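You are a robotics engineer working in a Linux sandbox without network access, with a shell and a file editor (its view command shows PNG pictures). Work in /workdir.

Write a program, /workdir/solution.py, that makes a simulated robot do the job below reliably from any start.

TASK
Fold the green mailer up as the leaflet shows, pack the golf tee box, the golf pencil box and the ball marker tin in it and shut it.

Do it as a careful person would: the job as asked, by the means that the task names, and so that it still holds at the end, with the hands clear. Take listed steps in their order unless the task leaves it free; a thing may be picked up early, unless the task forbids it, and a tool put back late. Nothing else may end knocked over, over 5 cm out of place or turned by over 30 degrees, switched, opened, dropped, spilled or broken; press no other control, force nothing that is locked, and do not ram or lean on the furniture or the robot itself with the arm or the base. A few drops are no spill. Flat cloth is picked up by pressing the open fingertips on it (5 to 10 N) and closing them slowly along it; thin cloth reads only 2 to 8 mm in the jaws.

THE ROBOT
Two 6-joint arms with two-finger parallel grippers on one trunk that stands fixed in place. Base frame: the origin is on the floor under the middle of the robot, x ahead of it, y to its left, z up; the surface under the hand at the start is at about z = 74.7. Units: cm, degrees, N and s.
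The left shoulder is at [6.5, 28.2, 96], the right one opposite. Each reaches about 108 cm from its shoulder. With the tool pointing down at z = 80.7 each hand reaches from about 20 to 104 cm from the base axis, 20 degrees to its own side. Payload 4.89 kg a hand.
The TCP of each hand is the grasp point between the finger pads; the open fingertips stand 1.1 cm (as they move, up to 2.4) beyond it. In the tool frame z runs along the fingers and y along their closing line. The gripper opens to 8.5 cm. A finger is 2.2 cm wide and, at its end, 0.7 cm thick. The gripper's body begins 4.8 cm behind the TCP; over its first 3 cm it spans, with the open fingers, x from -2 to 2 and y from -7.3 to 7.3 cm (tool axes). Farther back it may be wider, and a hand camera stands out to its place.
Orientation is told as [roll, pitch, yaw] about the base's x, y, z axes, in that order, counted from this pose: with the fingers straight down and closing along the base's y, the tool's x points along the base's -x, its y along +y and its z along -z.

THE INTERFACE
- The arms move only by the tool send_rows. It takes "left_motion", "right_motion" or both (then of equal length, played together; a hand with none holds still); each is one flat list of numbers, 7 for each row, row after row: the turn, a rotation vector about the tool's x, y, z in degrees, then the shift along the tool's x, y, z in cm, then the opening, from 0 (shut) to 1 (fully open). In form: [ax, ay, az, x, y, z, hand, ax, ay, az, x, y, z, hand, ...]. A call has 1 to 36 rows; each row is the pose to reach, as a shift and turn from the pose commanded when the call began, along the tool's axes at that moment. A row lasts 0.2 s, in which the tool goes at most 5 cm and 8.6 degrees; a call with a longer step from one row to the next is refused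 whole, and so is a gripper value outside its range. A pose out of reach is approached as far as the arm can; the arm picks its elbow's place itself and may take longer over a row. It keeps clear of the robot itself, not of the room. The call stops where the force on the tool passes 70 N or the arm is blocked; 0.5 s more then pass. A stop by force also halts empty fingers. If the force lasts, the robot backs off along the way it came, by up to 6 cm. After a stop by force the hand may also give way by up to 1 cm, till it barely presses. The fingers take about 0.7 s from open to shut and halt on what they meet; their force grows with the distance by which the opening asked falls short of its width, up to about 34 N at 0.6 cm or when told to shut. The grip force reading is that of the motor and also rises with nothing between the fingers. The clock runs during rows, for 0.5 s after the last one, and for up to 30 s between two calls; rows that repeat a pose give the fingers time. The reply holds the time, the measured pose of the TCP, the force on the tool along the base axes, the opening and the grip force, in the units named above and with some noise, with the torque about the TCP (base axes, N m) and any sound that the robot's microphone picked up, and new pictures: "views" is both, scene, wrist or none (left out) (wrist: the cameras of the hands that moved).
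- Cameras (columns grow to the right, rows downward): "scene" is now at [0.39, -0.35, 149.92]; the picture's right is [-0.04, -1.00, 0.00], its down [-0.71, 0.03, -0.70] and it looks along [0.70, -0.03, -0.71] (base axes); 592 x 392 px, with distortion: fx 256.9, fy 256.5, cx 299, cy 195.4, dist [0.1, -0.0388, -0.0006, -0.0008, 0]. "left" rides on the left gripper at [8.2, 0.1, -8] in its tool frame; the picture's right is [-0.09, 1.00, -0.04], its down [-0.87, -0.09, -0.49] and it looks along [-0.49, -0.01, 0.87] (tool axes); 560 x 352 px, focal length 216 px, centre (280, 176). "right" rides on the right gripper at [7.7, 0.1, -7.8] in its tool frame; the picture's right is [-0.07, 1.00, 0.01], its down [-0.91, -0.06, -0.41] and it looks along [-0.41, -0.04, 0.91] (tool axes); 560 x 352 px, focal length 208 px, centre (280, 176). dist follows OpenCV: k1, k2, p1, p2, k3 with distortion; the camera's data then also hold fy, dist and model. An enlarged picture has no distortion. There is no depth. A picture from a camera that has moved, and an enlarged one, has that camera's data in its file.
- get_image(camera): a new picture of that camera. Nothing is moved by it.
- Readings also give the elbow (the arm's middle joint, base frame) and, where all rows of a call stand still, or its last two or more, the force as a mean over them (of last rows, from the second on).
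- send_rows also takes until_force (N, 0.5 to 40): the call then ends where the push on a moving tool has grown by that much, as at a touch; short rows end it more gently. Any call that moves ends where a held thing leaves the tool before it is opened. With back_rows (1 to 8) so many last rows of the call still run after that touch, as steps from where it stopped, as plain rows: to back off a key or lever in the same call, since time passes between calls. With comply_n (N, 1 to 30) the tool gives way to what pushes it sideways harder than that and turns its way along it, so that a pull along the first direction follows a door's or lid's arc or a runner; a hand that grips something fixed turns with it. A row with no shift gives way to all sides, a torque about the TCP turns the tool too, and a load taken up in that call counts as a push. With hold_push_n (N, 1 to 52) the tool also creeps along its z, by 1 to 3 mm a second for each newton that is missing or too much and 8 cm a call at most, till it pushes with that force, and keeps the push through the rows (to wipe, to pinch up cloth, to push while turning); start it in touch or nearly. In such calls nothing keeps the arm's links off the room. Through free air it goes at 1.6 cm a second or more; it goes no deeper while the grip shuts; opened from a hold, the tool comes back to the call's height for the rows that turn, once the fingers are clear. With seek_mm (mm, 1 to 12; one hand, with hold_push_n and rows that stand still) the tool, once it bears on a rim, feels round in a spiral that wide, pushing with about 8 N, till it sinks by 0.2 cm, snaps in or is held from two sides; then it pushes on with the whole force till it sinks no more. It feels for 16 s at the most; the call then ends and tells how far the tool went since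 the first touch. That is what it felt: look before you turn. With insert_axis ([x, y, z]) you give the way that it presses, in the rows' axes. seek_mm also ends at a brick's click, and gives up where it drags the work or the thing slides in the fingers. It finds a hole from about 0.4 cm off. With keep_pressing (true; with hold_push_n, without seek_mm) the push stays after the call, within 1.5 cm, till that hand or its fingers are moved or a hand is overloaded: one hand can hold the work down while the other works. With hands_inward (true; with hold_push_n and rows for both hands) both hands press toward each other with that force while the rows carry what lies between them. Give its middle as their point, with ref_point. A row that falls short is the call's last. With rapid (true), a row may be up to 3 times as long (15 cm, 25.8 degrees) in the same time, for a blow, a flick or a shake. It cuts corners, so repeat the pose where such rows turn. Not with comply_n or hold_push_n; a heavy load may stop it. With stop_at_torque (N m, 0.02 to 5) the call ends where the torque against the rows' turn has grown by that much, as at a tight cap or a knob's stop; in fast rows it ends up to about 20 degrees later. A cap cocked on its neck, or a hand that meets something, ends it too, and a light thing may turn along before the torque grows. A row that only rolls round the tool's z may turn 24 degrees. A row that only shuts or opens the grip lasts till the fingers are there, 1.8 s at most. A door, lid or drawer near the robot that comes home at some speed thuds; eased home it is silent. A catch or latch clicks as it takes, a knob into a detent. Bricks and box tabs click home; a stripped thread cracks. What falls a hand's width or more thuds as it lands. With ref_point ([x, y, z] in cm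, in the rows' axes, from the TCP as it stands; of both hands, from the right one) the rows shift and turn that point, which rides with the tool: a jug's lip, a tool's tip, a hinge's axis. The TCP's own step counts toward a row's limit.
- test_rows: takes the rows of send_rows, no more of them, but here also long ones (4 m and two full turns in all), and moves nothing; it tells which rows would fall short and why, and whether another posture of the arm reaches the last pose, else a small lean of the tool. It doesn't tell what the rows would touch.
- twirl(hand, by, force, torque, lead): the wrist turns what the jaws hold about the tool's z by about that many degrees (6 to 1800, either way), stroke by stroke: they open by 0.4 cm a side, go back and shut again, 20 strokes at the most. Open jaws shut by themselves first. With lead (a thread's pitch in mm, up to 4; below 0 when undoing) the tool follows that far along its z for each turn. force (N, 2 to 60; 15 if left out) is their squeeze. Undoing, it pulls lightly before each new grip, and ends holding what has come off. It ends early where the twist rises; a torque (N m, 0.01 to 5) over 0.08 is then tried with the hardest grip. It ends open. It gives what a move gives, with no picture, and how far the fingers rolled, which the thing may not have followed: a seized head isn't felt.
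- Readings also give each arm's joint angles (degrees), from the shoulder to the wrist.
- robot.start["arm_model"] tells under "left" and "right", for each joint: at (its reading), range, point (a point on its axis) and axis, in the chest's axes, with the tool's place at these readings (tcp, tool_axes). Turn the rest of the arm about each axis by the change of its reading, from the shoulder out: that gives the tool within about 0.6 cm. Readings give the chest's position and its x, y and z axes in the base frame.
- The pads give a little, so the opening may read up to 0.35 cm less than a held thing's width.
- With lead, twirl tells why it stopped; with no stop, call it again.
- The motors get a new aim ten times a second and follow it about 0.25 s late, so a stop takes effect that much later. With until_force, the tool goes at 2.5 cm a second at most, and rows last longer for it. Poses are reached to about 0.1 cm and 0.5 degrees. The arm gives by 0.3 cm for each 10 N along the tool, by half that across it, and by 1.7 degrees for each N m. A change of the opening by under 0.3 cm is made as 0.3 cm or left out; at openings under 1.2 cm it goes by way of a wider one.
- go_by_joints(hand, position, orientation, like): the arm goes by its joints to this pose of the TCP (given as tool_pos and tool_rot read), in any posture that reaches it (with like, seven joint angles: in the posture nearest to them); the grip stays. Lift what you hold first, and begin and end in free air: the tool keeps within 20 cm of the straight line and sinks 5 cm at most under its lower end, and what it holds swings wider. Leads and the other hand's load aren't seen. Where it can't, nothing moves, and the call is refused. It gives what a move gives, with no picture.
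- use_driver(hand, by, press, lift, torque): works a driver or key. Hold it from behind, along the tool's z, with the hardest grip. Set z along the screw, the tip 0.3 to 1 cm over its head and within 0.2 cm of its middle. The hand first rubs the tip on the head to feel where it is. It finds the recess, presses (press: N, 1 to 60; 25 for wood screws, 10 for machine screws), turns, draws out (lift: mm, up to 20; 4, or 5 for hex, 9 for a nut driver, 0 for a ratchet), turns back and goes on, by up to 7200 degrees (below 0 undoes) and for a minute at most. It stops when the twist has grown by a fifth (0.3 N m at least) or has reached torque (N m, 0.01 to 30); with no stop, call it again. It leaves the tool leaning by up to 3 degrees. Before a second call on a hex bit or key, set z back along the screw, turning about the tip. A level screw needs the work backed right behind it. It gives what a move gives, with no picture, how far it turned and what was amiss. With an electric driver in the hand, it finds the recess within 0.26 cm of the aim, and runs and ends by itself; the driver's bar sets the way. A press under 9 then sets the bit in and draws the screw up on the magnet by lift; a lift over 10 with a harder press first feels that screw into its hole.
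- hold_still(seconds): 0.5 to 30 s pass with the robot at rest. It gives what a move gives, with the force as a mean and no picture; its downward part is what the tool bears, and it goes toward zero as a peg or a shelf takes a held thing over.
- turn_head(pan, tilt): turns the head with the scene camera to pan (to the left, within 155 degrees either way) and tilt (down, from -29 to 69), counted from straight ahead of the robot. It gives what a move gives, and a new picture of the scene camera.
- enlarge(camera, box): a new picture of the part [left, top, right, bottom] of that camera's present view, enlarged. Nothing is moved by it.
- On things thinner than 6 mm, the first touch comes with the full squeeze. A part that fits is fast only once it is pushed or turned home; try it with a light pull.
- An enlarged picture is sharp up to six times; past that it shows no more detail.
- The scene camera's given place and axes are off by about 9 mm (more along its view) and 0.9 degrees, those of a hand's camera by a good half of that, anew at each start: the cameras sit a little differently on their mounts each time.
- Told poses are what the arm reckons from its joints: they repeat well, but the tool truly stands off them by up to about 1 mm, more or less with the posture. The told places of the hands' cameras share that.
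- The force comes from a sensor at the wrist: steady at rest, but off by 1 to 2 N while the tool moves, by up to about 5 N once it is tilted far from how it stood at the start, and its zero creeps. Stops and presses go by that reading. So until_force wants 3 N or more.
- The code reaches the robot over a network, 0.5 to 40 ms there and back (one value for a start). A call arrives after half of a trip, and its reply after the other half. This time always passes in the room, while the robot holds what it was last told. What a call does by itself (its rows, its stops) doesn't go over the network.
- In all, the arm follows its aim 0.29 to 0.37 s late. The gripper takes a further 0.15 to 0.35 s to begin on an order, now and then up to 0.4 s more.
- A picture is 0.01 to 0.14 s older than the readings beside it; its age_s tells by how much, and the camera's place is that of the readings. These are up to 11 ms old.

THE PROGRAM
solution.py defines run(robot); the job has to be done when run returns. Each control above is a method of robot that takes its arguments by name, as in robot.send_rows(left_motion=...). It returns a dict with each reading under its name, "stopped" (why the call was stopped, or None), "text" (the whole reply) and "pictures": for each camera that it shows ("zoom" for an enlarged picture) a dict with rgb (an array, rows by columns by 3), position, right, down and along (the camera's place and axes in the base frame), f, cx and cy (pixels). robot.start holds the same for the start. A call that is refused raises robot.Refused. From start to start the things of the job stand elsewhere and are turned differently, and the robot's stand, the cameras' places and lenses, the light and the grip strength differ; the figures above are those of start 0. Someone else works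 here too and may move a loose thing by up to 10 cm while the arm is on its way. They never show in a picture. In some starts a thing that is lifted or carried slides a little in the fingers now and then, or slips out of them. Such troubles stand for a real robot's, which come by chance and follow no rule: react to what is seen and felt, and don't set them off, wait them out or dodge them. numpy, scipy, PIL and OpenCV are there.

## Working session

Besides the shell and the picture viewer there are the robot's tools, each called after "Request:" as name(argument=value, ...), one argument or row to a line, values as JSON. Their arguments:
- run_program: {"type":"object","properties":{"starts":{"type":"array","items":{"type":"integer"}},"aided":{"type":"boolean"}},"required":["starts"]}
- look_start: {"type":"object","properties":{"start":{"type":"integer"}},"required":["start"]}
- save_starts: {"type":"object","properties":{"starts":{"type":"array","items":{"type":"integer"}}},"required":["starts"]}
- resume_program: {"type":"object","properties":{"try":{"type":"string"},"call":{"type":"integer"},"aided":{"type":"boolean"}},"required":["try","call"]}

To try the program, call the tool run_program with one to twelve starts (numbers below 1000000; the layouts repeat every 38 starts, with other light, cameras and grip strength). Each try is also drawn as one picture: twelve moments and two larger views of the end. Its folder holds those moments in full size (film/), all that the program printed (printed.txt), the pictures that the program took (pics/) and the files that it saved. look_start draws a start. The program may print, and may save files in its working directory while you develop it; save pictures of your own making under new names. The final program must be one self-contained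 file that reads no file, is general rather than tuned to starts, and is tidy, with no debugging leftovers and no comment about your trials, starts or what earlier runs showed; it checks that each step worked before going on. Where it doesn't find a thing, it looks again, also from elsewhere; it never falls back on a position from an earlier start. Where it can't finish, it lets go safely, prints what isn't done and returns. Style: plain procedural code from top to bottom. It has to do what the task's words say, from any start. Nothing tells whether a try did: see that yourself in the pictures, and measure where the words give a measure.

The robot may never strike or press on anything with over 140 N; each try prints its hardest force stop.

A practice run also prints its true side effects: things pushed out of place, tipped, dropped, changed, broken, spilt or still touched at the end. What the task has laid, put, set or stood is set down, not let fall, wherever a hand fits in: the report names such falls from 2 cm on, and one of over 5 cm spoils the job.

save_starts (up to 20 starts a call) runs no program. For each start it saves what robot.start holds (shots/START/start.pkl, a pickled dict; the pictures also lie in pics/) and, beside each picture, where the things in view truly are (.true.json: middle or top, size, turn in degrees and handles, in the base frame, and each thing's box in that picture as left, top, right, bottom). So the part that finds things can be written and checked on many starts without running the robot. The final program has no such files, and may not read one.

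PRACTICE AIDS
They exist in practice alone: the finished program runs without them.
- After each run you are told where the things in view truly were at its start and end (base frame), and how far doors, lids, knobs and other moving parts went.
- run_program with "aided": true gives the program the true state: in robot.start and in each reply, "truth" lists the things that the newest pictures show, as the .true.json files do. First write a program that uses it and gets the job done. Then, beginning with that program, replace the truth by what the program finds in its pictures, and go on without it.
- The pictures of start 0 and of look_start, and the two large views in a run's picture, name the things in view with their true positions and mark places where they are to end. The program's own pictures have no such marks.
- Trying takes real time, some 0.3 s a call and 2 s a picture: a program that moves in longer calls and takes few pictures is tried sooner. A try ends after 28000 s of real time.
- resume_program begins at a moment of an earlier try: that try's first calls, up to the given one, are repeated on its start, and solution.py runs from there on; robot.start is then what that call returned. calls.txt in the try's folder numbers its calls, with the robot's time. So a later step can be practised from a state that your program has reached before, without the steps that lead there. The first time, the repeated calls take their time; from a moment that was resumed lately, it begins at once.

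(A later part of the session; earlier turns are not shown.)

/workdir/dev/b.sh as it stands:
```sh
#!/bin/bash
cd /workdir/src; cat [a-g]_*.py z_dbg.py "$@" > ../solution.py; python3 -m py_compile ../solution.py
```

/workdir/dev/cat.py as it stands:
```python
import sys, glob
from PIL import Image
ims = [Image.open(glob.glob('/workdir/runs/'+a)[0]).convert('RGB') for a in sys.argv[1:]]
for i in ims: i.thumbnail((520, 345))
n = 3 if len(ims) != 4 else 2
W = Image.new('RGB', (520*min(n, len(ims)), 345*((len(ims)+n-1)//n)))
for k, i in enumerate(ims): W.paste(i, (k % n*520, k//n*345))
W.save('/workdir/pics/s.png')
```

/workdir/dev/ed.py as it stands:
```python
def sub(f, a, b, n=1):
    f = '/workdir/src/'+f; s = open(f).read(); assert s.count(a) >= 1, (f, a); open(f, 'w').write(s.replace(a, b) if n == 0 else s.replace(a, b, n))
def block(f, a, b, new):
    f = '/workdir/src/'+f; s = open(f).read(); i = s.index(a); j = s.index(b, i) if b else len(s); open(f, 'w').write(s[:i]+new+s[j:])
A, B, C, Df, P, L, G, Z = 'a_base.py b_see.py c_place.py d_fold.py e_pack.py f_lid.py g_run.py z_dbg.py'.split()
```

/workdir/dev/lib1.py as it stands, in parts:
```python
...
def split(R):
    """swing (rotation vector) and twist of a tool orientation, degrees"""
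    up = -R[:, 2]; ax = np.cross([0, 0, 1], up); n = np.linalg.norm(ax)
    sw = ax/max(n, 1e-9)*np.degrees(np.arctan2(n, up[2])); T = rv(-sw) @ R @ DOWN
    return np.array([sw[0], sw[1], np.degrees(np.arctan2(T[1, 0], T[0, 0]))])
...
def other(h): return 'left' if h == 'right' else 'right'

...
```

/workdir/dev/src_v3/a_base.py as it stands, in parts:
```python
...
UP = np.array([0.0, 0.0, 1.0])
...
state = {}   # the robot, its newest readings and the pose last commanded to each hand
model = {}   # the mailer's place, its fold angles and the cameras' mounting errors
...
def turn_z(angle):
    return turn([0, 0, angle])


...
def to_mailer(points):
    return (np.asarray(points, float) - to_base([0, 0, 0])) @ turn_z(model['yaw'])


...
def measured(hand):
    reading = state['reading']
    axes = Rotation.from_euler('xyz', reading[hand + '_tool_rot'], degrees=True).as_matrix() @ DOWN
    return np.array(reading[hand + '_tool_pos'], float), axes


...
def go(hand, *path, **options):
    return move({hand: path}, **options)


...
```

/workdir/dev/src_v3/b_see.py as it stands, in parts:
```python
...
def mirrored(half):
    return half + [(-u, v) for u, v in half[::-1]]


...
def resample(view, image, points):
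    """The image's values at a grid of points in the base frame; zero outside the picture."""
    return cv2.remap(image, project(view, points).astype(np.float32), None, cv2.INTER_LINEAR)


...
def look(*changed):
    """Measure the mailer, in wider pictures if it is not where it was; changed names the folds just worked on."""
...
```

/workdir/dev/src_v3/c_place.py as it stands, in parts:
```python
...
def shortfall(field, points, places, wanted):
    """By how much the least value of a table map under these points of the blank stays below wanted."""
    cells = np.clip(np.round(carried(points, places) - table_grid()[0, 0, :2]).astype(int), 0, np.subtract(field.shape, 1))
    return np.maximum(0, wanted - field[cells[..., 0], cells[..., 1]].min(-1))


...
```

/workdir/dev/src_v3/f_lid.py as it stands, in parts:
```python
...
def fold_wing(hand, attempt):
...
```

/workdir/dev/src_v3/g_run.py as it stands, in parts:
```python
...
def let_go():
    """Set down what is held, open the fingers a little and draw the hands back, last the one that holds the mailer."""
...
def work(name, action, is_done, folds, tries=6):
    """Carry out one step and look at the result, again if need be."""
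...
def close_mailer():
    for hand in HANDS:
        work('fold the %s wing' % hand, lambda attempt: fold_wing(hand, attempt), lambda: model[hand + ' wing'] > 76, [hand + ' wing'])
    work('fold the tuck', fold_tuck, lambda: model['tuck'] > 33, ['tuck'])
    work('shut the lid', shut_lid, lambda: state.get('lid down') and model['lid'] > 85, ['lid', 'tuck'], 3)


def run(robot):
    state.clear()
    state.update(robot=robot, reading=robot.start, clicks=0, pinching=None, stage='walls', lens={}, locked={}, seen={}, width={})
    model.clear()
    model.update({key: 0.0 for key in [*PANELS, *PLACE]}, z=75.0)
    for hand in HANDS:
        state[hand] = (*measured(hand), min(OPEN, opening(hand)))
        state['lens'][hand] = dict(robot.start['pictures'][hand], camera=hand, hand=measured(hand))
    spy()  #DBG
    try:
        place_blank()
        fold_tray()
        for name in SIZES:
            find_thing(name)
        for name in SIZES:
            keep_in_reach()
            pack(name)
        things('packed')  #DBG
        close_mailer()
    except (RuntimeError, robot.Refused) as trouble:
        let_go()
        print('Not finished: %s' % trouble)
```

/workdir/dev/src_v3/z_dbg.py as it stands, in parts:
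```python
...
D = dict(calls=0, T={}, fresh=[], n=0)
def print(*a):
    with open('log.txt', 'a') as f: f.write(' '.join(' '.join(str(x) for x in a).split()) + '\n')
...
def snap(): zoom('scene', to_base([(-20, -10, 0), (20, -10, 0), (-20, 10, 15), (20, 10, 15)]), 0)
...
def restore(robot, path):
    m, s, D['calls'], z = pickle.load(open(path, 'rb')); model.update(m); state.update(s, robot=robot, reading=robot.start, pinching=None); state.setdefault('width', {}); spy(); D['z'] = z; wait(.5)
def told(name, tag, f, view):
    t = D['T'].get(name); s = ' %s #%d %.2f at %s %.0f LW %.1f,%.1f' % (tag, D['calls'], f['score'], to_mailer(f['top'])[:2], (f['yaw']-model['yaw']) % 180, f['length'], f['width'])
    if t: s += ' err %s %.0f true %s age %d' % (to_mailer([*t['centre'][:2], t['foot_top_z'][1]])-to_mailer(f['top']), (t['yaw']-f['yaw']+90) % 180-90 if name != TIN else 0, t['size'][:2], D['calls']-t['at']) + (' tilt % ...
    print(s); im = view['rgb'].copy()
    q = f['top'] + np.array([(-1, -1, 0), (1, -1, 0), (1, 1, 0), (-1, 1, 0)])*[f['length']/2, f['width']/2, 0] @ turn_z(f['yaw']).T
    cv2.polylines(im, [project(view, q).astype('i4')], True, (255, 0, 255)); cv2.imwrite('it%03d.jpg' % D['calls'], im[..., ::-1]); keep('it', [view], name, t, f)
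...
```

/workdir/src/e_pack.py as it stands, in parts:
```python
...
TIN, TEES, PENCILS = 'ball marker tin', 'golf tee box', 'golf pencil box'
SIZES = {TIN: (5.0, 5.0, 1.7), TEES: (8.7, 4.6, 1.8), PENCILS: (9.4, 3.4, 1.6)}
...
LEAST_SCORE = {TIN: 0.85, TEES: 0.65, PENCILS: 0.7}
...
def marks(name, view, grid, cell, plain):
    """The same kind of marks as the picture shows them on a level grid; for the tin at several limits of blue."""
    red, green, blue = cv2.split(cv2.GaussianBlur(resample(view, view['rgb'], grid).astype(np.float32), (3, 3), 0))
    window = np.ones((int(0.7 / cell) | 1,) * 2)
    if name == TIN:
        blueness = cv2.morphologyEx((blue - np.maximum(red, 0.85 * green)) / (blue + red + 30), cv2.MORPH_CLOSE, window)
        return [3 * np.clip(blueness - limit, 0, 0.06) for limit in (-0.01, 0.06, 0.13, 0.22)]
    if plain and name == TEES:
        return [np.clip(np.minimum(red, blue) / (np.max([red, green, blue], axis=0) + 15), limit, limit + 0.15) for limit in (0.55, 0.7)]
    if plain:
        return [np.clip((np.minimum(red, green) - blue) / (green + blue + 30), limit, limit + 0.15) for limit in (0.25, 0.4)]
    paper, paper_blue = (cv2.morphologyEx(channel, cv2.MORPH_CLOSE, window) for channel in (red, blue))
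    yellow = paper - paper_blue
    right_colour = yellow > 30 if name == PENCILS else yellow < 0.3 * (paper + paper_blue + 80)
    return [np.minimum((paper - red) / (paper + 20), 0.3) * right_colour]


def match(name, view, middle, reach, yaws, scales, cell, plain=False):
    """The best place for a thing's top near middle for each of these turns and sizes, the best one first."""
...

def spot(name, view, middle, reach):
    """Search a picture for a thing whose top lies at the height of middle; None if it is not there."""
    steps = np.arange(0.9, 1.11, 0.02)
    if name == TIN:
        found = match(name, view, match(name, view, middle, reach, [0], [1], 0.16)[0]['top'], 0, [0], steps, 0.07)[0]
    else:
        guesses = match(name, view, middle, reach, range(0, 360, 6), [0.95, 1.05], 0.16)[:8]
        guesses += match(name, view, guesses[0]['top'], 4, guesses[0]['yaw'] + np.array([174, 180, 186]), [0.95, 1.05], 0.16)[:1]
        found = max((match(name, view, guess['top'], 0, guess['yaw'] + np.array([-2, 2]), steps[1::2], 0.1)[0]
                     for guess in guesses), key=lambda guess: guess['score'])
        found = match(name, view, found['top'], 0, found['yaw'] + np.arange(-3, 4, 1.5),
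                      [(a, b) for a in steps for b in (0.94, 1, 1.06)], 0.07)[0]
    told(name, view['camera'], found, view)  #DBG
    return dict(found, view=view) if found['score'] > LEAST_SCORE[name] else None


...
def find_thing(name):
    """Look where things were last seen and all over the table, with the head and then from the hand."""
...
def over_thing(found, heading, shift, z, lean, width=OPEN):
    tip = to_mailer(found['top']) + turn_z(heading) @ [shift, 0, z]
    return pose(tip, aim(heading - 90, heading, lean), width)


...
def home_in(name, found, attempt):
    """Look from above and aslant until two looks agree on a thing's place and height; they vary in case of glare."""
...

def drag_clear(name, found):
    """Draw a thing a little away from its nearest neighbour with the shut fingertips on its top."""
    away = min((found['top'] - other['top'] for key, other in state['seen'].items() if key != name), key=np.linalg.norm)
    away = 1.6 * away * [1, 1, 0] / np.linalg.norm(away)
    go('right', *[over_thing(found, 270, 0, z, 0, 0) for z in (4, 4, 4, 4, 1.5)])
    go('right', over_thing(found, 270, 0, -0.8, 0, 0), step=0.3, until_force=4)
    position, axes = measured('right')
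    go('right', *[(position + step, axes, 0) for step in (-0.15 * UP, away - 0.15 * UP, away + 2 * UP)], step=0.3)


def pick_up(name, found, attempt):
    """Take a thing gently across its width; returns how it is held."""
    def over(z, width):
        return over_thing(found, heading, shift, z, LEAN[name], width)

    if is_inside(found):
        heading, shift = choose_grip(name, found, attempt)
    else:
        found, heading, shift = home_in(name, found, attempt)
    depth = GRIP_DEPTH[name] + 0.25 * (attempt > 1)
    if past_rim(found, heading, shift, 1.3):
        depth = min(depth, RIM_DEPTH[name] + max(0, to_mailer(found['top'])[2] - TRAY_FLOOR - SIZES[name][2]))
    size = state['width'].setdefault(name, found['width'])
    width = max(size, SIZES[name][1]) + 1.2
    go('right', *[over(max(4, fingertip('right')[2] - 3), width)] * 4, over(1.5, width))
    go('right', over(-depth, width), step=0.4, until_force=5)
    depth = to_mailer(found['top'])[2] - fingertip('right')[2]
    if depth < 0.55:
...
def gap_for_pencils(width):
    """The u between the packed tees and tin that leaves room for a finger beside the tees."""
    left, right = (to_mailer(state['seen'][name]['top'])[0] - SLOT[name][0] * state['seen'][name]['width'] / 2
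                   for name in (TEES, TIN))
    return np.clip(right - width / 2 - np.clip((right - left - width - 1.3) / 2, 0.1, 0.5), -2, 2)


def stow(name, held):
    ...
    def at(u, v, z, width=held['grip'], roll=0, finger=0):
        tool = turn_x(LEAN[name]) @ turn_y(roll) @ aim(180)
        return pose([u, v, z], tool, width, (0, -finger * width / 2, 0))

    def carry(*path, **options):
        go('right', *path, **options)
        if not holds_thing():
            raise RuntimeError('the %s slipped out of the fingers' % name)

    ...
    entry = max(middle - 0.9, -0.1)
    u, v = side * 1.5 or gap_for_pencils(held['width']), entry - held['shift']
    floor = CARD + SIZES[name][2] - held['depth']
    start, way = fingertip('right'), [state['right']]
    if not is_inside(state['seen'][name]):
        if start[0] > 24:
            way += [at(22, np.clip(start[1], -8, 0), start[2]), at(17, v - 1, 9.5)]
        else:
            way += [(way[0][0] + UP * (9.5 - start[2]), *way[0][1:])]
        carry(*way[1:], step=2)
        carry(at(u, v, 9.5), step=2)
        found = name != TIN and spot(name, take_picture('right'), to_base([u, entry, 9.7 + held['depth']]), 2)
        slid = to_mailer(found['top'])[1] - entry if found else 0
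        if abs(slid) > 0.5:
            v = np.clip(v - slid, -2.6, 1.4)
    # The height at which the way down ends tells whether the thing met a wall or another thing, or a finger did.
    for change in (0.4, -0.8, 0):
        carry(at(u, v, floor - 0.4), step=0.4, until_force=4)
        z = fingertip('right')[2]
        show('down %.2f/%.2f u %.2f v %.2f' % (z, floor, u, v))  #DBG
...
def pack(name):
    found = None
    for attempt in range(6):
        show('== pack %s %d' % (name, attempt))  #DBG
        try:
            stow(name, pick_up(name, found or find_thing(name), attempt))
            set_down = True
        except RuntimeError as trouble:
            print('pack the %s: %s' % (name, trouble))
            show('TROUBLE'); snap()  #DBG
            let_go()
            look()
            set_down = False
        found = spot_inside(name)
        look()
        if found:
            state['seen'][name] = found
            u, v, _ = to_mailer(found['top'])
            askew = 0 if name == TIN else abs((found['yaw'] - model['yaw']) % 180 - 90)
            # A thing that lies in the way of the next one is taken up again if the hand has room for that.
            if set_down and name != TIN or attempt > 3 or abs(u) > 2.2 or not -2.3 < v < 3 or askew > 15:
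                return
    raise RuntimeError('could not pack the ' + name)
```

```bash
cd /workdir/dev && cat > /tmp/e3.py <<'EOF'
exec(open('ed.py').read())
sub(P, '''        return [np.clip(np.minimum(red, blue) / (np.max([red, green, blue], axis=0) + 15), limit, limit + 0.15) for limit in (0.55, 0.7)]
    if plain:
        return [np.clip((np.minimum(red, green) - blue) / (green + blue + 30), limit, limit + 0.15) for limit in (0.25, 0.4)]
''', '''        paleness = np.minimum(red, blue) / (np.max([red, green, blue], axis=0) + 15)
        return [np.clip(paleness - limit, 0, 0.15) for limit in (0.35, 0.55, 0.7)]
    if plain:
        yellowness = (np.minimum(red, green) - blue) / (green + blue + 30)
        return [np.clip(yellowness - limit, 0, 0.15) for limit in (0.25, 0.4)]
''')
sub(P, '''def spot(name, view, middle, reach):''', '''def spot_plain(name, view, middle, reach):
    """A box that lies on its face or stands on its side shows no print, only a patch of its colour."""
    sizes = list(itertools.product((1, 1.15), (0.5, 0.75, 1, 1.3)))
    found = match(name, view, middle, reach, range(0, 180, 10), sizes, 0.2, True)[0]
    sizes = list(itertools.product((0.9, 1, 1.1, 1.2), np.arange(0.4, 1.45, 0.1)))
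    found = match(name, view, found['top'], 2, found['yaw'] + np.arange(-6, 7, 2), sizes, 0.1, True)[0]
    told(name, 'plain ' + view['camera'], found, view)  #DBG
    return dict(found, view=view) if found['score'] > 0.75 else None


def spot(name, view, middle, reach):''')
sub(P, '''    return dict(found, view=view) if found['score'] > LEAST_SCORE[name] else None
''', '''    if found['score'] > LEAST_SCORE[name]:
        return dict(found, view=view)
    return spot_plain(name, view, middle, reach) if name != TIN and name in state['lost'] else None
''')
block(P, 'def drag_clear(', 'def pick_up(', '''def drag(found, way, heading=270, lean=0):
    """Draw a thing along with the shut fingertips on its top."""
    go('right', *[over_thing(found, heading, lean / 8, 7, lean, 0)] * 3, over_thing(found, heading, -lean / 25, 4, lean, 0))
    go('right', over_thing(found, heading, -lean / 25, -1, lean, 0), step=0.3, until_force=4)
    position, axes = measured('right')
    go('right', *[(position + step, axes, 0) for step in (-0.15 * UP, way - 0.15 * UP, way + 2 * UP)], step=0.3)
    found['top'] += way


def drag_from_neighbour(name, found):
    away = min((found['top'] - other['top'] for key, other in state['seen'].items() if key != name), key=np.linalg.norm)
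    drag(found, 1.6 * away * [1, 1, 0] / np.linalg.norm(away))


def crowding(points):
    """By how much these points lie too near to the mailer's walls and wings for the hand to come down there."""
    u, v, _ = to_mailer(points).T
    walls = np.hypot(np.maximum(0, abs(u) - 9), np.maximum(0, abs(v) - 6))
    return np.maximum(0, 10.5 - np.minimum(walls, np.hypot(abs(u) - 14, v - 6)))


def drag_from_mailer(found):
    """If a thing lies on the table close to the mailer, draw it to a free spot that the hand can get at."""
    place = [*found['top'][:2], found['yaw']]
    if crowding(found['top']) < 2.5 or shortfall(state['map'][1], [(0, 0)], place, 0):
        return
    ways = np.mgrid[-12:13, -12:13, :1].reshape(3, -1).T
    corners = mirrored([(found['length'] / 2, side * found['width'] / 2) for side in (-1, 1)])
    cost = crowding(found['top'] + ways) ** 2 + crowding(found['top'] + ways / 3) + np.linalg.norm(ways, axis=1) / 2
    cost += sum(3 * shortfall(field, corners, place + ways, 2) ** 2 for field in state['map'])
    print('  drag by', ways[cost.argmin()], 'crowding', crowding(found['top'] + ways[cost.argmin()]))  #DBG
    drag(found, ways[cost.argmin()], np.interp(to_mailer(found['top'])[0], (6, 10), (270, 340)), 30)
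    snap()  #DBG


''')
sub(P, '''        found, heading, shift = home_in(name, found, attempt)
''', '''        drag_from_mailer(found)
        found, heading, shift = home_in(name, found, attempt)
        if found['width'] < 0.65 * SIZES[name][1]:
            drag(found, 4 * turn_z(model['yaw'] + heading)[:, 1], heading)
            raise RuntimeError('the %s stood on its side and had to be laid flat' % name)
''')
sub(P, "drag_clear(name, found)", "drag_from_neighbour(name, found)")
sub(P, '''    return np.clip(right - width / 2 - np.clip(''', '''    if left > right:
        return -2
    return np.clip(right - width / 2 - np.clip(''')
sub(P, '''            let_go()
            look()
            set_down = False
''', '''            state['lost'].add(name)
            let_go()
            look()
            set_down = False
''')
sub(P, '''            way += [(way[0][0] + UP * (9.5 - start[2]), *way[0][1:])]
''', '''            way += [(way[0][0] + UP * (9.5 - start[2]), *way[0][1:]), at(min(start[0], 20), v - 1, 9.5)]
''')
sub(G, '''    state.update(robot=robot, reading=robot.start, clicks=0, pinching=None, stage='walls', lens={}, locked={}, seen={}, width={})
''', '''    state.update(robot=robot, reading=robot.start, clicks=0, pinching=None, stage='walls',
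                 lens={}, locked={}, seen={}, width={}, lost=set())
''')
sub(G, '''        work('fold the %s wing' % hand, lambda attempt: fold_wing(hand, attempt), lambda: model[hand + ' wing'] > 76, [hand + ' wing'])
''', '''        wing = hand + ' wing'
        work('fold the ' + wing, lambda attempt: fold_wing(hand, attempt), lambda: model[wing] > 76, [wing])
''')
sub(Z, "state.setdefault('width', {});", "state.setdefault('width', {}); state.setdefault('lost', set());")
sub(P, '''        carry(*way[1:], step=2)
''', '''        carry(*way[1:], step=2)
        if D.get('drop', {}).get(name): du = D['drop'][name].pop(0); go('right', at(du, v - du / 17, 9.5), step=2); go('right', *[at(du, v - du / 17, 9.5, held['grip'] + 1.5)] * 4); raise RuntimeError('test drop %s' % du)  #DBG
''')
EOF
python3 /tmp/e3.py; cat > r12.py <<'EOF'
def run(robot):
    restore(robot, '/workdir/runs/061_start30/st195.pkl')
    D['drop'] = {TIN: [12], TEES: [10, 12], PENCILS: [9.7, 11]}
    for name in SIZES: find_thing(name)
    for name in SIZES: pack(name)
EOF
./b.sh ../dev/r12.py
```

```text
(no output)
```

Request:
resume_program(
  try="061_start30",
  call=195,
  aided=true,
)

```text
start 30: the program ran to its end; ended at 969 s after 274 calls; force stops 0; side effects: none; picture: runs/079_start30/film.png
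truly, at the start (base frame, cm): green mailer middle [79.5, 28.0, 76.0], turned -105.0 degrees; golf tee box middle [77.9, -11.7, 77.2], turned 57.0 degrees; green mailer inside top [79.9, 27.8, 76.1], turned -105.0 degrees; golf pencil box middle [77.2, -19.8, 77.1], turned 179.0 degrees; ball marker tin middle [81.3, -28.1, 77.1], turned 42.0 degrees; green mailer front wall middle [70.6, 30.4, 76.0], turned to 0.0 degrees (shut 90.0, open 0.0); green mailer right front ear middle [67.8, 19.7, 76.0], turned to -0.0 degrees (shut 90.0, open 0.0); green mailer left front ear middle [73.6, 41.0, 76.0], turned to -0.0 degrees (shut 90.0, open 0.0); green mailer right outer wall middle [76.2, 15.9, 76.0], turned to -0.0 degrees (shut 90.0, open 0.0); green mailer right wall top middle [75.2, 12.1, 76.0], turned to 0.0 degrees (shut 90.0, open 0.0); green mailer left outer wall middle [82.8, 40.0, 76.0], turned to -0.0 degrees (shut 90.0, open 0.0); gift tray middle [79.5, -20.1, 76.3], turned 176.0 degrees; green mailer right inner wall middle [74.1, 8.3, 76.0], turned to 0.0 degrees (shut 90.0, open 0.0); green mailer left wall top middle [83.9, 43.9, 76.0], turned to 0.0 degrees (shut 90.0, open 0.0); green mailer left inner wall middle [84.9, 47.6, 76.0], turned to 0.0 degrees (shut 90.0, open 0.0); green mailer back wall middle [88.5, 25.5, 76.0], turned to -0.0 degrees (shut 90.0, open 0.0)
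truly, at the end (base frame, cm): green mailer middle [66.6, 15.5, 76.0], turned -90.0 degrees; golf tee box middle [67.7, 20.2, 77.1], turned -2.0 degrees; green mailer inside top [67.0, 15.5, 76.1], turned -90.0 degrees; golf pencil box middle [67.4, 14.6, 76.9], turned -179.0 degrees; ball marker tin middle [69.3, 10.5, 77.0], turned 64.0 degrees; green mailer left lid wing middle [72.2, 25.9, 88.7], turned to -0.0 degrees (shut 90.0, open 0.0); green mailer right lid wing middle [72.3, 5.1, 88.7], turned to 0.5 degrees (shut 90.0, open 0.0); green mailer tuck flap middle [72.2, 15.5, 97.5], turned to 0.8 degrees (shut 90.0, open 0.0); green mailer left wall top middle [66.5, 24.0, 83.3], turned to 91.9 degrees (shut 90.0, open 0.0); green mailer right wall top middle [66.6, 7.0, 83.3], turned to 90.8 degrees (shut 90.0, open 0.0); green mailer lid middle [72.3, 15.5, 88.8], turned to 0.5 degrees (shut 90.0, open 0.0); green mailer left outer wall middle [66.5, 24.3, 79.6], turned to 89.6 degrees (shut 90.0, open 0.0); green mailer left inner wall middle [66.5, 23.6, 79.6], turned to 87.6 degrees (shut 90.0, open 0.0); green mailer right outer wall middle [66.6, 6.6, 79.6], turned to 89.6 degrees (shut 90.0, open 0.0); green mailer left back ear middle [69.7, 24.0, 79.5], turned to 89.5 degrees (shut 90.0, open 0.0); green mailer right inner wall middle [66.6, 7.3, 79.7], turned to 88.6 degrees (shut 90.0, open 0.0)
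truly, parts that move: green mailer front wall turns from 90 (shut) to 0 (open) degrees: 0 at the start, 0 to 90 on the way, 90 at the end; green mailer right front ear turns from 90 (shut) to 0 (open) degrees: -0 at the start, -0 to 89.5 on the way, 89.5 at the end; green mailer left front ear turns from 90 (shut) to 0 (open) degrees: -0 at the start, -0 to 89.5 on the way, 89.5 at the end; green mailer right outer wall turns from 90 (shut) to 0 (open) degrees: -0 at the start, -0 to 89.6 on the way, 89.6 at the end; green mailer right wall top turns from 90 (shut) to 0 (open) degrees: 0 at the start, 0 to 91 on the way, 90.8 at the end; green mailer left outer wall turns from 90 (shut) to 0 (open) degrees: -0 at the start, -0 to 89.6 on the way, 89.6 at the end; green mailer right inner wall turns from 90 (shut) to 0 (open) degrees: 0 at the start, 0 to 88.6 on the way, 88.6 at the end; green mailer left wall top turns from 90 (shut) to 0 (open) degrees: 0 at the start, 0 to 91.9 on the way, 91.9 at the end
```

```bash
cd /workdir && cat > dev/plog.sh <<'EOF'
#!/bin/bash
grep -v "^look\|lifted\|rise\|pushed\|TROUBLE" /workdir/runs/$1_*/log.txt | sed 's/ true \[[^]]*\] age 0//; s/L0.00 F[-0-9,]* //' | cut -c1-130
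EOF
chmod +x dev/plog.sh; dev/plog.sh 079
```

```text
scene #197 0.96 at [43.17 13.66] 88 LW 5.4,5.4 err [ 0.44 0.05 -0.05] 0
scene #198 0.91 at [26.84 11.18] 145 LW 8.5,4.3 err [ 0.26 -0.28 0.15] -0
scene #199 0.93 at [34.82 10.06] 87 LW 9.2,3.2 err [ 0.34 -0.15 0.05] -0
== pack ball marker tin 0 #199
scene #200 0.96 at [43.2 13.56] 88 LW 5.4,5.4 err [ 0.41 0.16 -0.05] 0
right #203 0.99 at [43.63 13.81] 88 LW 5.1,5.1 err [-0.03 -0.09 -0.05] 0
right #206 0.97 at [43.63 13.8 ] 88 LW 5.0,5.0 err [-0.02 -0.09 -0.05] 0
gripped 1.19 26.2N c3.80 h270 s0.0 #209 R5.01 F-1,-0,1 M0.1,-0.0,-0 t0
>>#213 heard: thud
pack the ball marker tin: test drop 12
right #224 0.32 at [ 4.58 -9.87] 88 LW 4.5,4.5 err [ 7.57 10.79 -0.25] 0
right #224 0.32 at [ 4.74 -9.88] 88 LW 4.5,4.5 err [ 7.41 10.8 -1.95] 0
right #227 0.31 at [ 6.57 -9.52] 88 LW 4.5,4.5 err [ 5.59 10.44 -0.25] 0
right #227 0.31 at [ 5.28 -9.62] 88 LW 4.5,4.5 err [ 6.87 10.54 -1.95] 0
== pack ball marker tin 1 #232
scene #233 0.68 at [46.98 15.48] 88 LW 4.5,4.5 err [-34.81 -14.54 -0.45] 0
scene #234 0.97 at [11.95 0.38] 88 LW 5.0,5.0 err [ 0.22 0.56 -0.45] 0
drag by [-2 -9 0] crowding 0.003476169670292961
right #242 1.00 at [21. -1.28] 88 LW 4.9,4.9 err [ 0.1 -0.09 -0.45] 0
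right #245 0.97 at [21.05 -1.61] 88 LW 4.8,4.8 err [ 0.04 0.23 -0.45] 0
gripped 1.17 25.9N c3.80 h270 s0.0 #248 R5.01 F-0,1,1 M0.1,-0.0,0 t0
down 1.30/0.83 u 1.50 v 1.70 #252 R5.01 F-0,0,2 M0.1,-0.0,0 t0
right #260 0.99 at [4.9 2.74] 88 LW 5.2,5.2 err [ 0.12 -0.05 0.05] 0
== pack golf tee box 0 #265
scene #266 0.92 at [26.69 11.21] 146 LW 8.5,4.3 err [ 0.25 -0.28 0.15] -0
right #269 0.91 at [26.86 10.92] 145 LW 8.7,4.3 err [0.08 0. 0.15] 0
right #272 0.81 at [26.73 11.04] 145 LW 8.7,4.3 err [ 0.21 -0.12 0.15] 0
gripped 1.33 7.0N c4.17 h325 s1.0 #275 R4.51 F0,0,2 M0.1,-0.1,0 t0
pack the golf tee box: test drop 10
right #290 0.37 at [-2.54 -4.71] 179 LW 7.8,4.3 err [16.19 3.33 -0.15] 75 tilt 180
plain right #290 0.76 at [-6.19 -7.12] 170 LW 10.4,1.8 err [19.85 5.74 -0.15] 84 tilt 180
right #290 0.34 at [-4.85 -4.96] 1 LW 7.8,4.3 err [18.5 3.58 -1.85] 74 tilt 180
plain right #290 0.75 at [-5.61 -7.25] 170 LW 9.6,1.8 err [19.26 5.87 -1.85] 84 tilt 180
right #293 0.38 at [-8.45 1.98] 89 LW 7.8,4.3 err [22.1 -3.36 -0.15] -14 tilt 180
plain right #293 0.76 at [-5.88 -7.08] 172 LW 9.6,1.8 err [19.53 5.7 -0.15] 82 tilt 180
right #293 0.19 at [ 1.76 -4.21] 11 LW 9.2,4.3 err [11.89 2.83 -1.85] 64 tilt 180
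plain right #293 0.74 at [-5.14 -7.23] 172 LW 8.7,1.8 err [18.8 5.85 -1.85] 82 tilt 180
== pack golf tee box 1 #298
scene #299 0.39 at [29.68 24.53] 170 LW 9.6,4.3 err [-16.03 -25.91 -0.35] 84 tilt 180
plain scene #299 0.96 at [13.39 -2.02] 74 LW 9.6,4.6 err [ 0.26 0.64 -0.35] 0 tilt 180
drag by [-1 -6 0] crowding 0.1409812905036354
right #306 0.33 at [13.16 11.46] 170 LW 7.8,4.3 err [ 0.49 -12.84 -0.35] 84 true [8.5, 4.6] age 5 tilt 180
plain right #306 0.98 at [19.57 -2.59] 72 LW 8.7,4.6 err [-5.91 1.21 -0.35] 2 true [8.5, 4.6] age 5 tilt 180
right #309 0.42 at [30.67 1.06] 41 LW 7.8,4.3 err [-17.02 -2.44 -0.35] 34 true [8.5, 4.6] age 8 tilt 180
plain right #309 0.99 at [19.46 -2.7 ] 72 LW 8.7,4.6 err [-5.81 1.32 -0.35] 2 true [8.5, 4.6] age 8 tilt 180
gripped 1.36 7.3N c4.17 h252 s1.0 #312 R4.51 F0,1,1 M0.1,-0.0,0 t0
>>#316 heard: thud
pack the golf tee box: test drop 12
right #327 0.38 at [-2.55 -4.7 ] 179 LW 7.8,4.3 err [14.42 3.9 8.65] -90 true [8.5, 4.6] age 12 tilt 179
plain right #327 0.76 at [-6.29 -7.1 ] 170 LW 10.4,1.8 err [18.16 6.3 8.65] -81 true [8.5, 4.6] age 12 tilt 179
right #327 0.34 at [-4.9 -4.97] 179 LW 7.8,4.3 err [16.78 4.17 6.95] -90 true [8.5, 4.6] age 12 tilt 179
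plain right #327 0.75 at [-5.7 -7.24] 170 LW 9.6,1.8 err [17.58 6.43 6.95] -81 true [8.5, 4.6] age 12 tilt 179
right #330 0.44 at [-8.43 0.53] 91 LW 7.8,4.3 err [20.3 -1.33 8.65] -2 true [8.5, 4.6] age 15 tilt 179
plain right #330 0.76 at [-5.87 -7.09] 172 LW 9.6,1.8 err [17.75 6.28 8.65] -83 true [8.5, 4.6] age 15 tilt 179
right #330 0.32 at [-7.41 3.18] 87 LW 9.6,4.3 err [19.29 -3.98 6.95] 2 true [8.5, 4.6] age 15 tilt 179
plain right #330 0.74 at [-5.13 -7.14] 172 LW 8.7,1.8 err [17. 6.33 6.95] -83 true [8.5, 4.6] age 15 tilt 179
== pack golf tee box 2 #335
scene #336 0.47 at [ -0.01 -15.68] 173 LW 7.8,4.3 err [11.88 14.86 8.45] -84 true [8.5, 4.6] age 21 tilt 179
plain scene #336 0.97 at [11.99 -1.75] 96 LW 9.6,4.6 err [-0.13 0.94 8.45] -7 true [8.5, 4.6] age 21 tilt 179
drag by [-1 -8 0] crowding 0.0
right #343 0.39 at [16.36 -2.92] 96 LW 7.8,4.9 err [ 3.67 0.64 -0.35] 1 tilt 180
plain right #343 0.98 at [20. -2.24] 96 LW 8.7,4.6 err [ 0.02 -0.03 -0.35] 1 tilt 180
right #346 0.51 at [8.91 1.5 ] 131 LW 8.5,4.3 err [11.11 -3.78 -0.35] -34 tilt 180
plain right #346 0.98 at [19.97 -2.4 ] 98 LW 8.7,4.6 err [ 0.05 0.12 -0.35] -1 tilt 180
gripped 1.59 8.9N c4.17 h278 s2.0 #349 R4.51 F-0,-0,1 M0.1,-0.0,0 t0
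right #353 0.39 at [-5.24 1.15] 89 LW 7.8,4.3 err [ 3.62 -1.35 -0.44] 0 tilt 179
plain right #353 0.95 at [-1.74 -1.4 ] 90 LW 9.6,4.1 err [ 0.12 1.2 -0.44] -1 tilt 179
down 0.91/0.51 u -1.50 v -0.80 #354 R4.51 F-0,-1,2 M0.1,-0.0,0 t0
right #362 0.43 at [-2.85 -4.26] 178 LW 7.8,4.3 err [-1.82 5.87 0.15] 90 tilt 180
plain right #362 0.92 at [-4.7 1.7] 88 LW 8.7,5.0 err [ 0.03 -0.09 0.15] -1 tilt 180
== pack golf pencil box 0 #367
scene #368 0.93 at [34.6 10.32] 89 LW 9.2,3.2 err [ 0.37 -0.14 0.05] -0
right #371 0.94 at [34.85 10.18] 89 LW 9.2,3.2 err [0.12 0.01 0.05] -0
right #374 0.93 at [34.84 10.38] 89 LW 9.2,3.2 err [ 0.13 -0.19 0.05] -0
gripped 0.84 9.4N c2.92 h269 s1.5 #377 R3.28 F0,-0,2 M0.1,-0.1,0 t0
pack the golf pencil box: test drop 9.7
right #392 0.39 at [ 9.81 -5.15] 177 LW 8.5,3.2 err [ 2.18 4.03 -0.15] 90 tilt 180
plain right #392 0.29 at [10.72 -5.56] 13 LW 8.5,1.3 err [ 1.27 4.44 -0.15] 73 tilt 180
right #392 0.34 at [ 6.5 -5.69] 177 LW 8.7,3.4 err [ 5.48 4.58 -1.85] 89 tilt 180
plain right #392 0.27 at [ 9.34 -5.91] 9 LW 8.5,1.3 err [ 2.64 4.79 -1.85] 77 tilt 180
right #395 0.32 at [ 8.42 -4.93] 177 LW 8.5,3.6 err [ 3.56 3.82 -0.15] 90 tilt 180
plain right #395 0.19 at [ 8.5 -6.46] 25 LW 8.5,1.3 err [ 3.48 5.34 -0.15] 61 tilt 180
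right #395 0.32 at [ 5.81 -5.61] 180 LW 8.5,3.6 err [ 6.18 4.49 -1.85] 86 tilt 180
plain right #395 0.16 at [ 9.62 -4.32] 73 LW 8.5,1.3 err [ 2.37 3.21 -1.85] 13 tilt 180
== pack golf pencil box 1 #400
scene #401 0.47 at [24.83 25.07] 173 LW 10.2,3.4 err [-12.84 -26.19 -0.35] -86 tilt 180
plain scene #401 0.70 at [13.13 -2.1 ] 89 LW 10.4,1.3 err [-1.15 0.98 -0.35] -3 tilt 180
scene #402 0.50 at [27.34 24.74] 175 LW 8.5,3.6 err [-15.36 -25.86 -0.35] -89 tilt 180
plain scene #402 0.97 at [11.72 -2.16] 87 LW 10.4,3.1 err [ 0.27 1.04 -0.35] -1 tilt 180
drag by [-1 -8 0] crowding 0.0
right #409 0.35 at [12.8 11.35] 173 LW 8.5,3.6 err [ -0.81 -12.47 -0.35] -86 true [9.2, 3.3] age 6 tilt 180
plain right #409 0.96 at [19.61 -2.46] 81 LW 8.5,3.1 err [-7.62 1.35 -0.35] 5 true [9.2, 3.3] age 6 tilt 180
right #412 0.34 at [19.44 3.51] 82 LW 10.4,3.2 err [-7.45 -4.62 -0.35] 4 true [9.2, 3.3] age 9 tilt 180
plain right #412 0.98 at [19.57 -2.91] 81 LW 9.4,3.1 err [-7.58 1.8 -0.35] 5 true [9.2, 3.3] age 9 tilt 180
gripped 0.86 8.6N c2.92 h261 s1.5 #415 R3.28 F0,0,1 M0.1,-0.1,0 t0
pack the golf pencil box: test drop 11
right #430 0.28 at [ 7.79 -5.36] 177 LW 8.5,3.6 err [3.13 4.77 8.65] -87 true [9.2, 3.3] age 12 tilt 180
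plain right #430 0.23 at [ 8.52 -6.47] 25 LW 8.5,1.3 err [2.4 5.87 8.65] 65 true [9.2, 3.3] age 12 tilt 180
right #430 0.28 at [ 6.93 -5.6 ] 177 LW 8.5,3.2 err [3.99 5.01 6.95] -87 true [9.2, 3.3] age 12 tilt 180
plain right #430 0.21 at [ 9.33 -5.82] 11 LW 8.5,1.3 err [1.59 5.23 6.95] 79 true [9.2, 3.3] age 12 tilt 180
right #433 0.22 at [ 1.79 -4.35] 168 LW 9.6,3.2 err [9.13 3.75 8.65] -78 true [9.2, 3.3] age 15 tilt 180
plain right #433 0.11 at [12.49 -4.13] 35 LW 8.5,1.3 err [-1.57 3.53 8.65] 55 true [9.2, 3.3] age 15 tilt 180
right #433 0.26 at [ 6.89 -5.54] 180 LW 8.7,3.2 err [4.03 4.95 6.95] -90 true [9.2, 3.3] age 15 tilt 180
plain right #433 0.09 at [10.56 -5.43] 15 LW 8.5,1.3 err [0.36 4.83 6.95] 75 true [9.2, 3.3] age 15 tilt 180
== pack golf pencil box 2 #438
scene #439 0.49 at [ 37.35 -15.8 ] 176 LW 8.5,3.2 err [-26.43 15.21 8.45] -86 true [9.2, 3.3] age 21 tilt 180
plain scene #439 0.98 at [10.87 -1.88] 87 LW 10.4,3.4 err [0.05 1.29 8.45] 3 true [9.2, 3.3] age 21 tilt 180
drag by [-1 -9 0] crowding 0.0
right #447 0.32 at [11.79 11.51] 173 LW 8.5,3.6 err [ 8.3 -13.67 -0.35] 90 tilt 180
plain right #447 0.96 at [19.93 -2.34] 83 LW 8.5,3.1 err [ 0.16 0.19 -0.35] -1 tilt 180
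right #450 0.33 at [13.48 -2.35] 177 LW 8.5,3.6 err [ 6.62 0.2 -0.35] 86 tilt 180
plain right #450 0.97 at [19.89 -2.79] 83 LW 9.4,3.1 err [ 0.2 0.64 -0.35] -1 tilt 180
gripped 1.05 9.3N c2.92 h263 s2.0 #453 R3.28 F-0,0,2 M-0.5,0.1,-1 t0
right #457 0.28 at [ 7.64 -6.13] 176 LW 8.5,3.2 err [-7.11 6.32 0. ] -86 tilt 180
plain right #457 0.93 at [ 0.46 -0.15] 89 LW 10.4,3.4 err [0.07 0.33 0. ] 1 tilt 180
down 1.03/0.85 u 0.46 v -2.10 #458 R3.28 F0,-0,1 M-0.5,0.1,-1 t0
right #464 0.24 at [-7.94 -4.85] 180 LW 8.5,3.6 err [8.39 5.83 0.15] -90 tilt 180
plain right #464 0.99 at [0.32 1.15] 91 LW 9.4,3.4 err [ 0.13 -0.16 0.15] -1 tilt 180
```

```bash
cd /workdir/dev && cat > /tmp/e4.py <<'EOF'
exec(open('ed.py').read())
sub(P, "found['score'] > 0.75 else", "found['score'] > 0.82 else")
sub(P, '''    if found['score'] > LEAST_SCORE[name]:
        return dict(found, view=view)
    return spot_plain(name, view, middle, reach) if name != TIN and name in state['lost'] else None
''', '''    return dict(found, view=view) if found['score'] > LEAST_SCORE[name] else None


def spot(name, view, middle, reach):
    found = spot_top(name, view, middle, reach)
    if not found and name != TIN and name in state['lost']:
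        return spot_plain(name, view, middle, reach)
    return found
''')
sub(P, '''def spot(name, view, middle, reach):
    """Search''', '''def spot_top(name, view, middle, reach):
    """Search''')
sub(P, "name != TIN and spot(name, take_picture", "name != TIN and spot_top(name, take_picture")
sub(P, '''(270, 340)), 30)
    snap()  #DBG
''', '''(270, 340)), 30)
    look()
''')
EOF
python3 /tmp/e4.py; cat > r12.py <<'EOF'
def run(robot):
    restore(robot, '/workdir/runs/061_start30/st195.pkl')
    D['drop'] = {TIN: [6.5], TEES: [7], PENCILS: [5.8]}
    for name in SIZES: find_thing(name)
    for name in SIZES: pack(name)
    try: close_mailer()
    except RuntimeError as e: print('FAIL', e)
EOF
./b.sh ../dev/r12.py; cat > plog.sh <<'EOF'
#!/bin/bash
grep -v "^look\|lifted\|rise\|pushed\|TROUBLE\|pinched\|^press\|#[0-9]* 0\.[0-5]" /workdir/runs/$1_*/log.txt | sed 's/ true \[[^]]*\] age 0//; s/ err.* age [0-9]*//; s/L0.00 F[-0-9,]* //' | cut -c1-130
EOF
```

```text
(no output)
```

Request:
resume_program(
  try="061_start30",
  call=195,
  aided=true,
)

```text
start 30: the program ran to its end; ended at 918 s after 249 calls; force stops 0; side effects: gift pencils was dropped, not set down; gift markers was dropped, not set down; golf tee box was let fall 5 cm into its place; golf pencil box was let fall 7 cm into its place; ball marker tin was let fall 8 cm into its place; picture: runs/080_start30/film.png
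truly, at the start (base frame, cm): green mailer middle [79.5, 28.0, 76.0], turned -105.0 degrees; golf tee box middle [77.9, -11.7, 77.2], turned 57.0 degrees; green mailer inside top [79.9, 27.8, 76.1], turned -105.0 degrees; golf pencil box middle [77.2, -19.8, 77.1], turned 179.0 degrees; ball marker tin middle [81.3, -28.1, 77.1], turned 42.0 degrees; green mailer front wall middle [70.6, 30.4, 76.0], turned to 0.0 degrees (shut 90.0, open 0.0); green mailer right front ear middle [67.8, 19.7, 76.0], turned to -0.0 degrees (shut 90.0, open 0.0); green mailer left front ear middle [73.6, 41.0, 76.0], turned to -0.0 degrees (shut 90.0, open 0.0); green mailer right outer wall middle [76.2, 15.9, 76.0], turned to -0.0 degrees (shut 90.0, open 0.0); green mailer right wall top middle [75.2, 12.1, 76.0], turned to 0.0 degrees (shut 90.0, open 0.0); green mailer left outer wall middle [82.8, 40.0, 76.0], turned to -0.0 degrees (shut 90.0, open 0.0); gift tray middle [79.5, -20.1, 76.3], turned 176.0 degrees; green mailer right inner wall middle [74.1, 8.3, 76.0], turned to 0.0 degrees (shut 90.0, open 0.0); green mailer left wall top middle [83.9, 43.9, 76.0], turned to 0.0 degrees (shut 90.0, open 0.0); green mailer left inner wall middle [84.9, 47.6, 76.0], turned to 0.0 degrees (shut 90.0, open 0.0); green mailer back wall middle [88.5, 25.5, 76.0], turned to -0.0 degrees (shut 90.0, open 0.0)
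truly, at the end (base frame, cm): green mailer middle [62.1, 13.8, 76.0], turned -64.0 degrees; golf tee box middle [64.7, 7.3, 78.4], turned 26.0 degrees; green mailer inside top [62.4, 13.9, 76.1], turned -64.0 degrees; golf pencil box middle [62.7, 11.9, 78.6], turned -153.0 degrees; ball marker tin middle [64.7, 11.9, 77.0], turned -14.0 degrees; green mailer right lid wing middle [65.9, 7.0, 86.6], turned to 89.3 degrees (shut 90.0, open 0.0); green mailer left lid wing middle [59.2, 20.9, 86.6], turned to 89.6 degrees (shut 90.0, open 0.0); green mailer right wall top middle [65.8, 6.1, 83.3], turned to 90.9 degrees (shut 90.0, open 0.0); green mailer left wall top middle [58.4, 21.5, 83.3], turned to 91.8 degrees (shut 90.0, open 0.0); green mailer tuck flap middle [59.2, 12.4, 92.2], turned to 70.6 degrees (shut 90.0, open 0.0); green mailer lid middle [64.6, 15.0, 88.0], turned to 28.9 degrees (shut 90.0, open 0.0); green mailer right outer wall middle [65.9, 5.8, 79.6], turned to 89.6 degrees (shut 90.0, open 0.0); green mailer left outer wall middle [58.3, 21.8, 79.6], turned to 89.6 degrees (shut 90.0, open 0.0); green mailer right inner wall middle [65.6, 6.4, 79.7], turned to 88.6 degrees (shut 90.0, open 0.0); green mailer left inner wall middle [58.6, 21.1, 79.6], turned to 87.6 degrees (shut 90.0, open 0.0); gift tray middle [79.5, -20.1, 76.3], turned 176.0 degrees
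truly, parts that move: green mailer front wall turns from 90 (shut) to 0 (open) degrees: 0 at the start, 0 to 90.1 on the way, 89.4 at the end; green mailer right front ear turns from 90 (shut) to 0 (open) degrees: -0 at the start, -0 to 89.5 on the way, 89.5 at the end; green mailer left front ear turns from 90 (shut) to 0 (open) degrees: -0 at the start, -0 to 89.5 on the way, 89.5 at the end; green mailer right outer wall turns from 90 (shut) to 0 (open) degrees: -0 at the start, -0 to 89.9 on the way, 89.6 at the end; green mailer right wall top turns from 90 (shut) to 0 (open) degrees: 0 at the start, 0 to 91 on the way, 90.9 at the end; green mailer left outer wall turns from 90 (shut) to 0 (open) degrees: -0 at the start, -0 to 89.6 on the way, 89.6 at the end; green mailer right inner wall turns from 90 (shut) to 0 (open) degrees: 0 at the start, 0 to 88.6 on the way, 88.6 at the end; green mailer left wall top turns from 90 (shut) to 0 (open) degrees: 0 at the start, 0 to 91.9 on the way, 91.8 at the end
```

```bash
cd /workdir; dev/plog.sh 080 | cut -c1-120; cd runs; python3 ../dev/cat.py $(ls 080_start30/it*.jpg | tail -1) $(ls 080_start30/fit*.jpg | tail -1) $(ls 080_start30/pics/*.png | tail -3 | head -1)
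```

```text
scene #197 0.96 at [43.17 13.66] 88 LW 5.4,5.4 err [ 0.44 0.05 -0.05] 0
scene #198 0.91 at [26.84 11.18] 145 LW 8.5,4.3 err [ 0.26 -0.28 0.15] -0
scene #199 0.93 at [34.82 10.06] 87 LW 9.2,3.2 err [ 0.34 -0.15 0.05] -0
== pack ball marker tin 0 #199
scene #200 0.96 at [43.2 13.56] 88 LW 5.4,5.4 err [ 0.41 0.16 -0.05] 0
right #203 0.99 at [43.63 13.81] 88 LW 5.1,5.1 err [-0.03 -0.09 -0.05] 0
right #206 0.97 at [43.63 13.8 ] 88 LW 5.0,5.0 err [-0.02 -0.09 -0.05] 0
gripped 1.20 26.2N c3.80 h270 s0.0 #209 R5.01 F-0,-0,1 M0.1,-0.0,-0 t0
pack the ball marker tin: test drop 6.5
right #224 0.99 at [2.96 1.45] 88 LW 5.2,5.2
== pack golf tee box 0 #229
scene #230 0.92 at [26.84 11.2 ] 146 LW 8.5,4.3
right #233 0.92 at [27.05 10.95] 145 LW 8.7,4.3
right #236 0.80 at [26.82 11.03] 145 LW 8.7,4.6
gripped 1.29 7.5N c4.17 h325 s1.0 #239 R4.48 F0,0,0 M0.1,-0.0,0 t0
pack the golf tee box: test drop 7
right #254 0.62 at [8.36 0.96] 86 LW 7.8,4.6 err [-1.7 -1.9 4.95] 4 tilt 78
plain right #254 0.83 at [7.77 1.73] 82 LW 10.4,4.6 err [-1.11 -2.68 4.95] 8 tilt 78
== pack golf pencil box 0 #259
scene #260 0.93 at [34.77 10.17] 88 LW 9.2,3.2 err [ 0.37 -0.14 0.05] -0
right #263 0.94 at [35.03 10.05] 88 LW 9.2,3.2 err [ 0.12 -0.02 0.05] -0
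right #266 0.92 at [35.02 10.25] 88 LW 9.2,3.2 err [ 0.13 -0.22 0.05] -0
gripped 0.91 9.6N c2.92 h268 s1.5 #269 R3.28 F-1,0,1 M0.1,-0.0,0 t0
pack the golf pencil box: test drop 5.8
plain right #284 0.96 at [2.07 0.59] 92 LW 10.4,4.1 err [-0.09 -1.11 1.85] 1 tilt 180
== pack golf pencil box 1 #289
pack the golf pencil box: the fingers did not get down beside the golf pencil box
plain right #302 0.96 at [2.03 0.7 ] 92 LW 10.4,3.7 err [-0.04 -1.22 1.85] 1 tilt 180
== pack golf pencil box 2 #307
pack the golf pencil box: the fingers did not get down beside the golf pencil box
plain right #320 0.96 at [1.94 0.68] 92 LW 10.4,3.7 err [-0.06 -1.18 1.85] 1 tilt 180
== pack golf pencil box 3 #325
pack the golf pencil box: the fingers did not get down beside the golf pencil box
plain right #338 0.97 at [1.94 0.68] 92 LW 10.4,3.7 err [ 0.01 -1.18 1.85] 1 tilt 180
== pack golf pencil box 4 #343
pack the golf pencil box: the fingers did not get down beside the golf pencil box
plain right #356 0.96 at [1.94 0.68] 92 LW 10.4,3.7 err [-0. -1.18 1.85] 1 tilt 180
== fold the left wing 0 #361
wing #367 R0.31 F1,-1,8 M0.1,-0.0,-0 t0 LW=151
== fold the right wing 0 #375
wing #381 L0.28 F-0,-1,10 R0.00 F2,0,0 M0.0,-0.0,0 t0 RW=151
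== fold the tuck 0 #389
tuck #397 L0.28 F-2,-2,2 R0.00 F0,1,23 M0.1,0.1,0 t0 T=94 L=-5
== shut the lid 0 #405
tucked #413 L7.20 F0,3,12 R0.00 F1,-1,21 M0.1,0.0,0 t0 T=123 L=56
STOP#415 stopped in row 16 (left hand): the force on the tool changed by as much as was asked; the
shut the lid: the lid is blocked
== shut the lid 1 #428
shut the lid: the lid stands half shut
== shut the lid 2 #436
shut the lid: the lid stands half shut
FAIL could not shut the lid
```

View /workdir/pics/s.png

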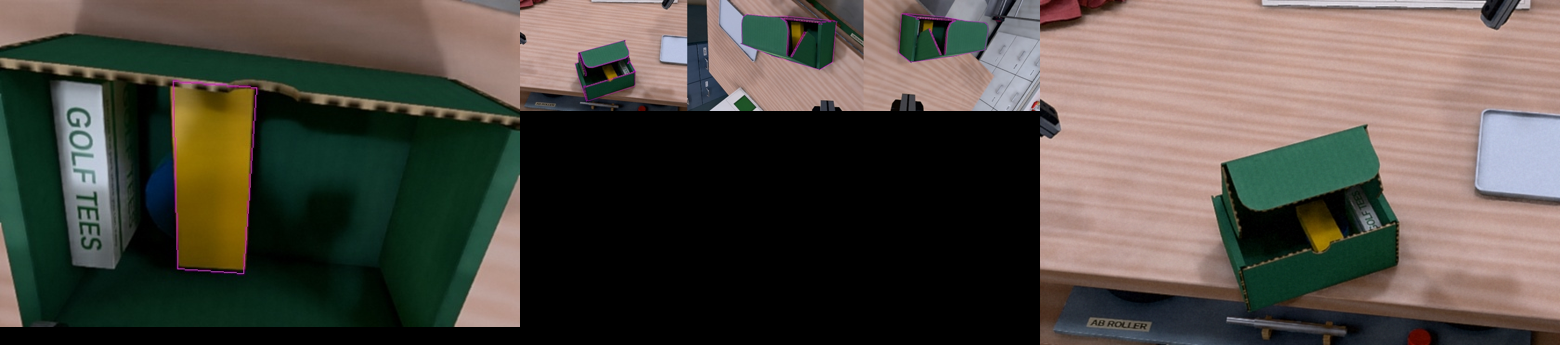

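```bash
cd /workdir/dev; cat > /tmp/e5.py <<'EOF'
exec(open('ed.py').read())
block(P, 'def marks(', '    paper, paper_blue = (', '''def marks(name, view, grid, cell, plain):
    """The same kind of marks as the picture shows them on a level grid; outlines at several limits of colour."""
    red, green, blue = cv2.split(cv2.GaussianBlur(resample(view, view['rgb'], grid).astype(np.float32), (3, 3), 0))
    window = np.ones((int(0.7 / cell) | 1,) * 2)
    if plain or name == TIN:
        colour, limits = {
            TIN: ((blue - np.maximum(red, 0.85 * green)) / (blue + red + 30), (-0.01, 0.06, 0.13, 0.22)),
            TEES: (np.minimum(red, blue) / (np.max([red, green, blue], axis=0) + 15), (0.4, 0.55, 0.67, 0.77)),
            PENCILS: ((np.minimum(red, green) - blue) / (green + blue + 30), (0.3, 0.45))}[name]
        colour = cv2.morphologyEx(colour, cv2.MORPH_CLOSE, window)
        return [3 * np.clip(colour - limit, 0, 0.06) for limit in limits]
''')
EOF
python3 /tmp/e5.py; cat > r12.py <<'EOF'
def run(robot):
    restore(robot, '/workdir/runs/061_start15206/st195.pkl')
    D['drop'] = {TIN: [9.4], TEES: [10.9, 9.3], PENCILS: [10.4, 9.2]}
    try:
        for name in SIZES: find_thing(name)
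        for name in SIZES: pack(name)
        close_mailer()
    except RuntimeError as e: print('FAIL', e)
EOF
./b.sh ../dev/r12.py
```

```text
(no output)
```

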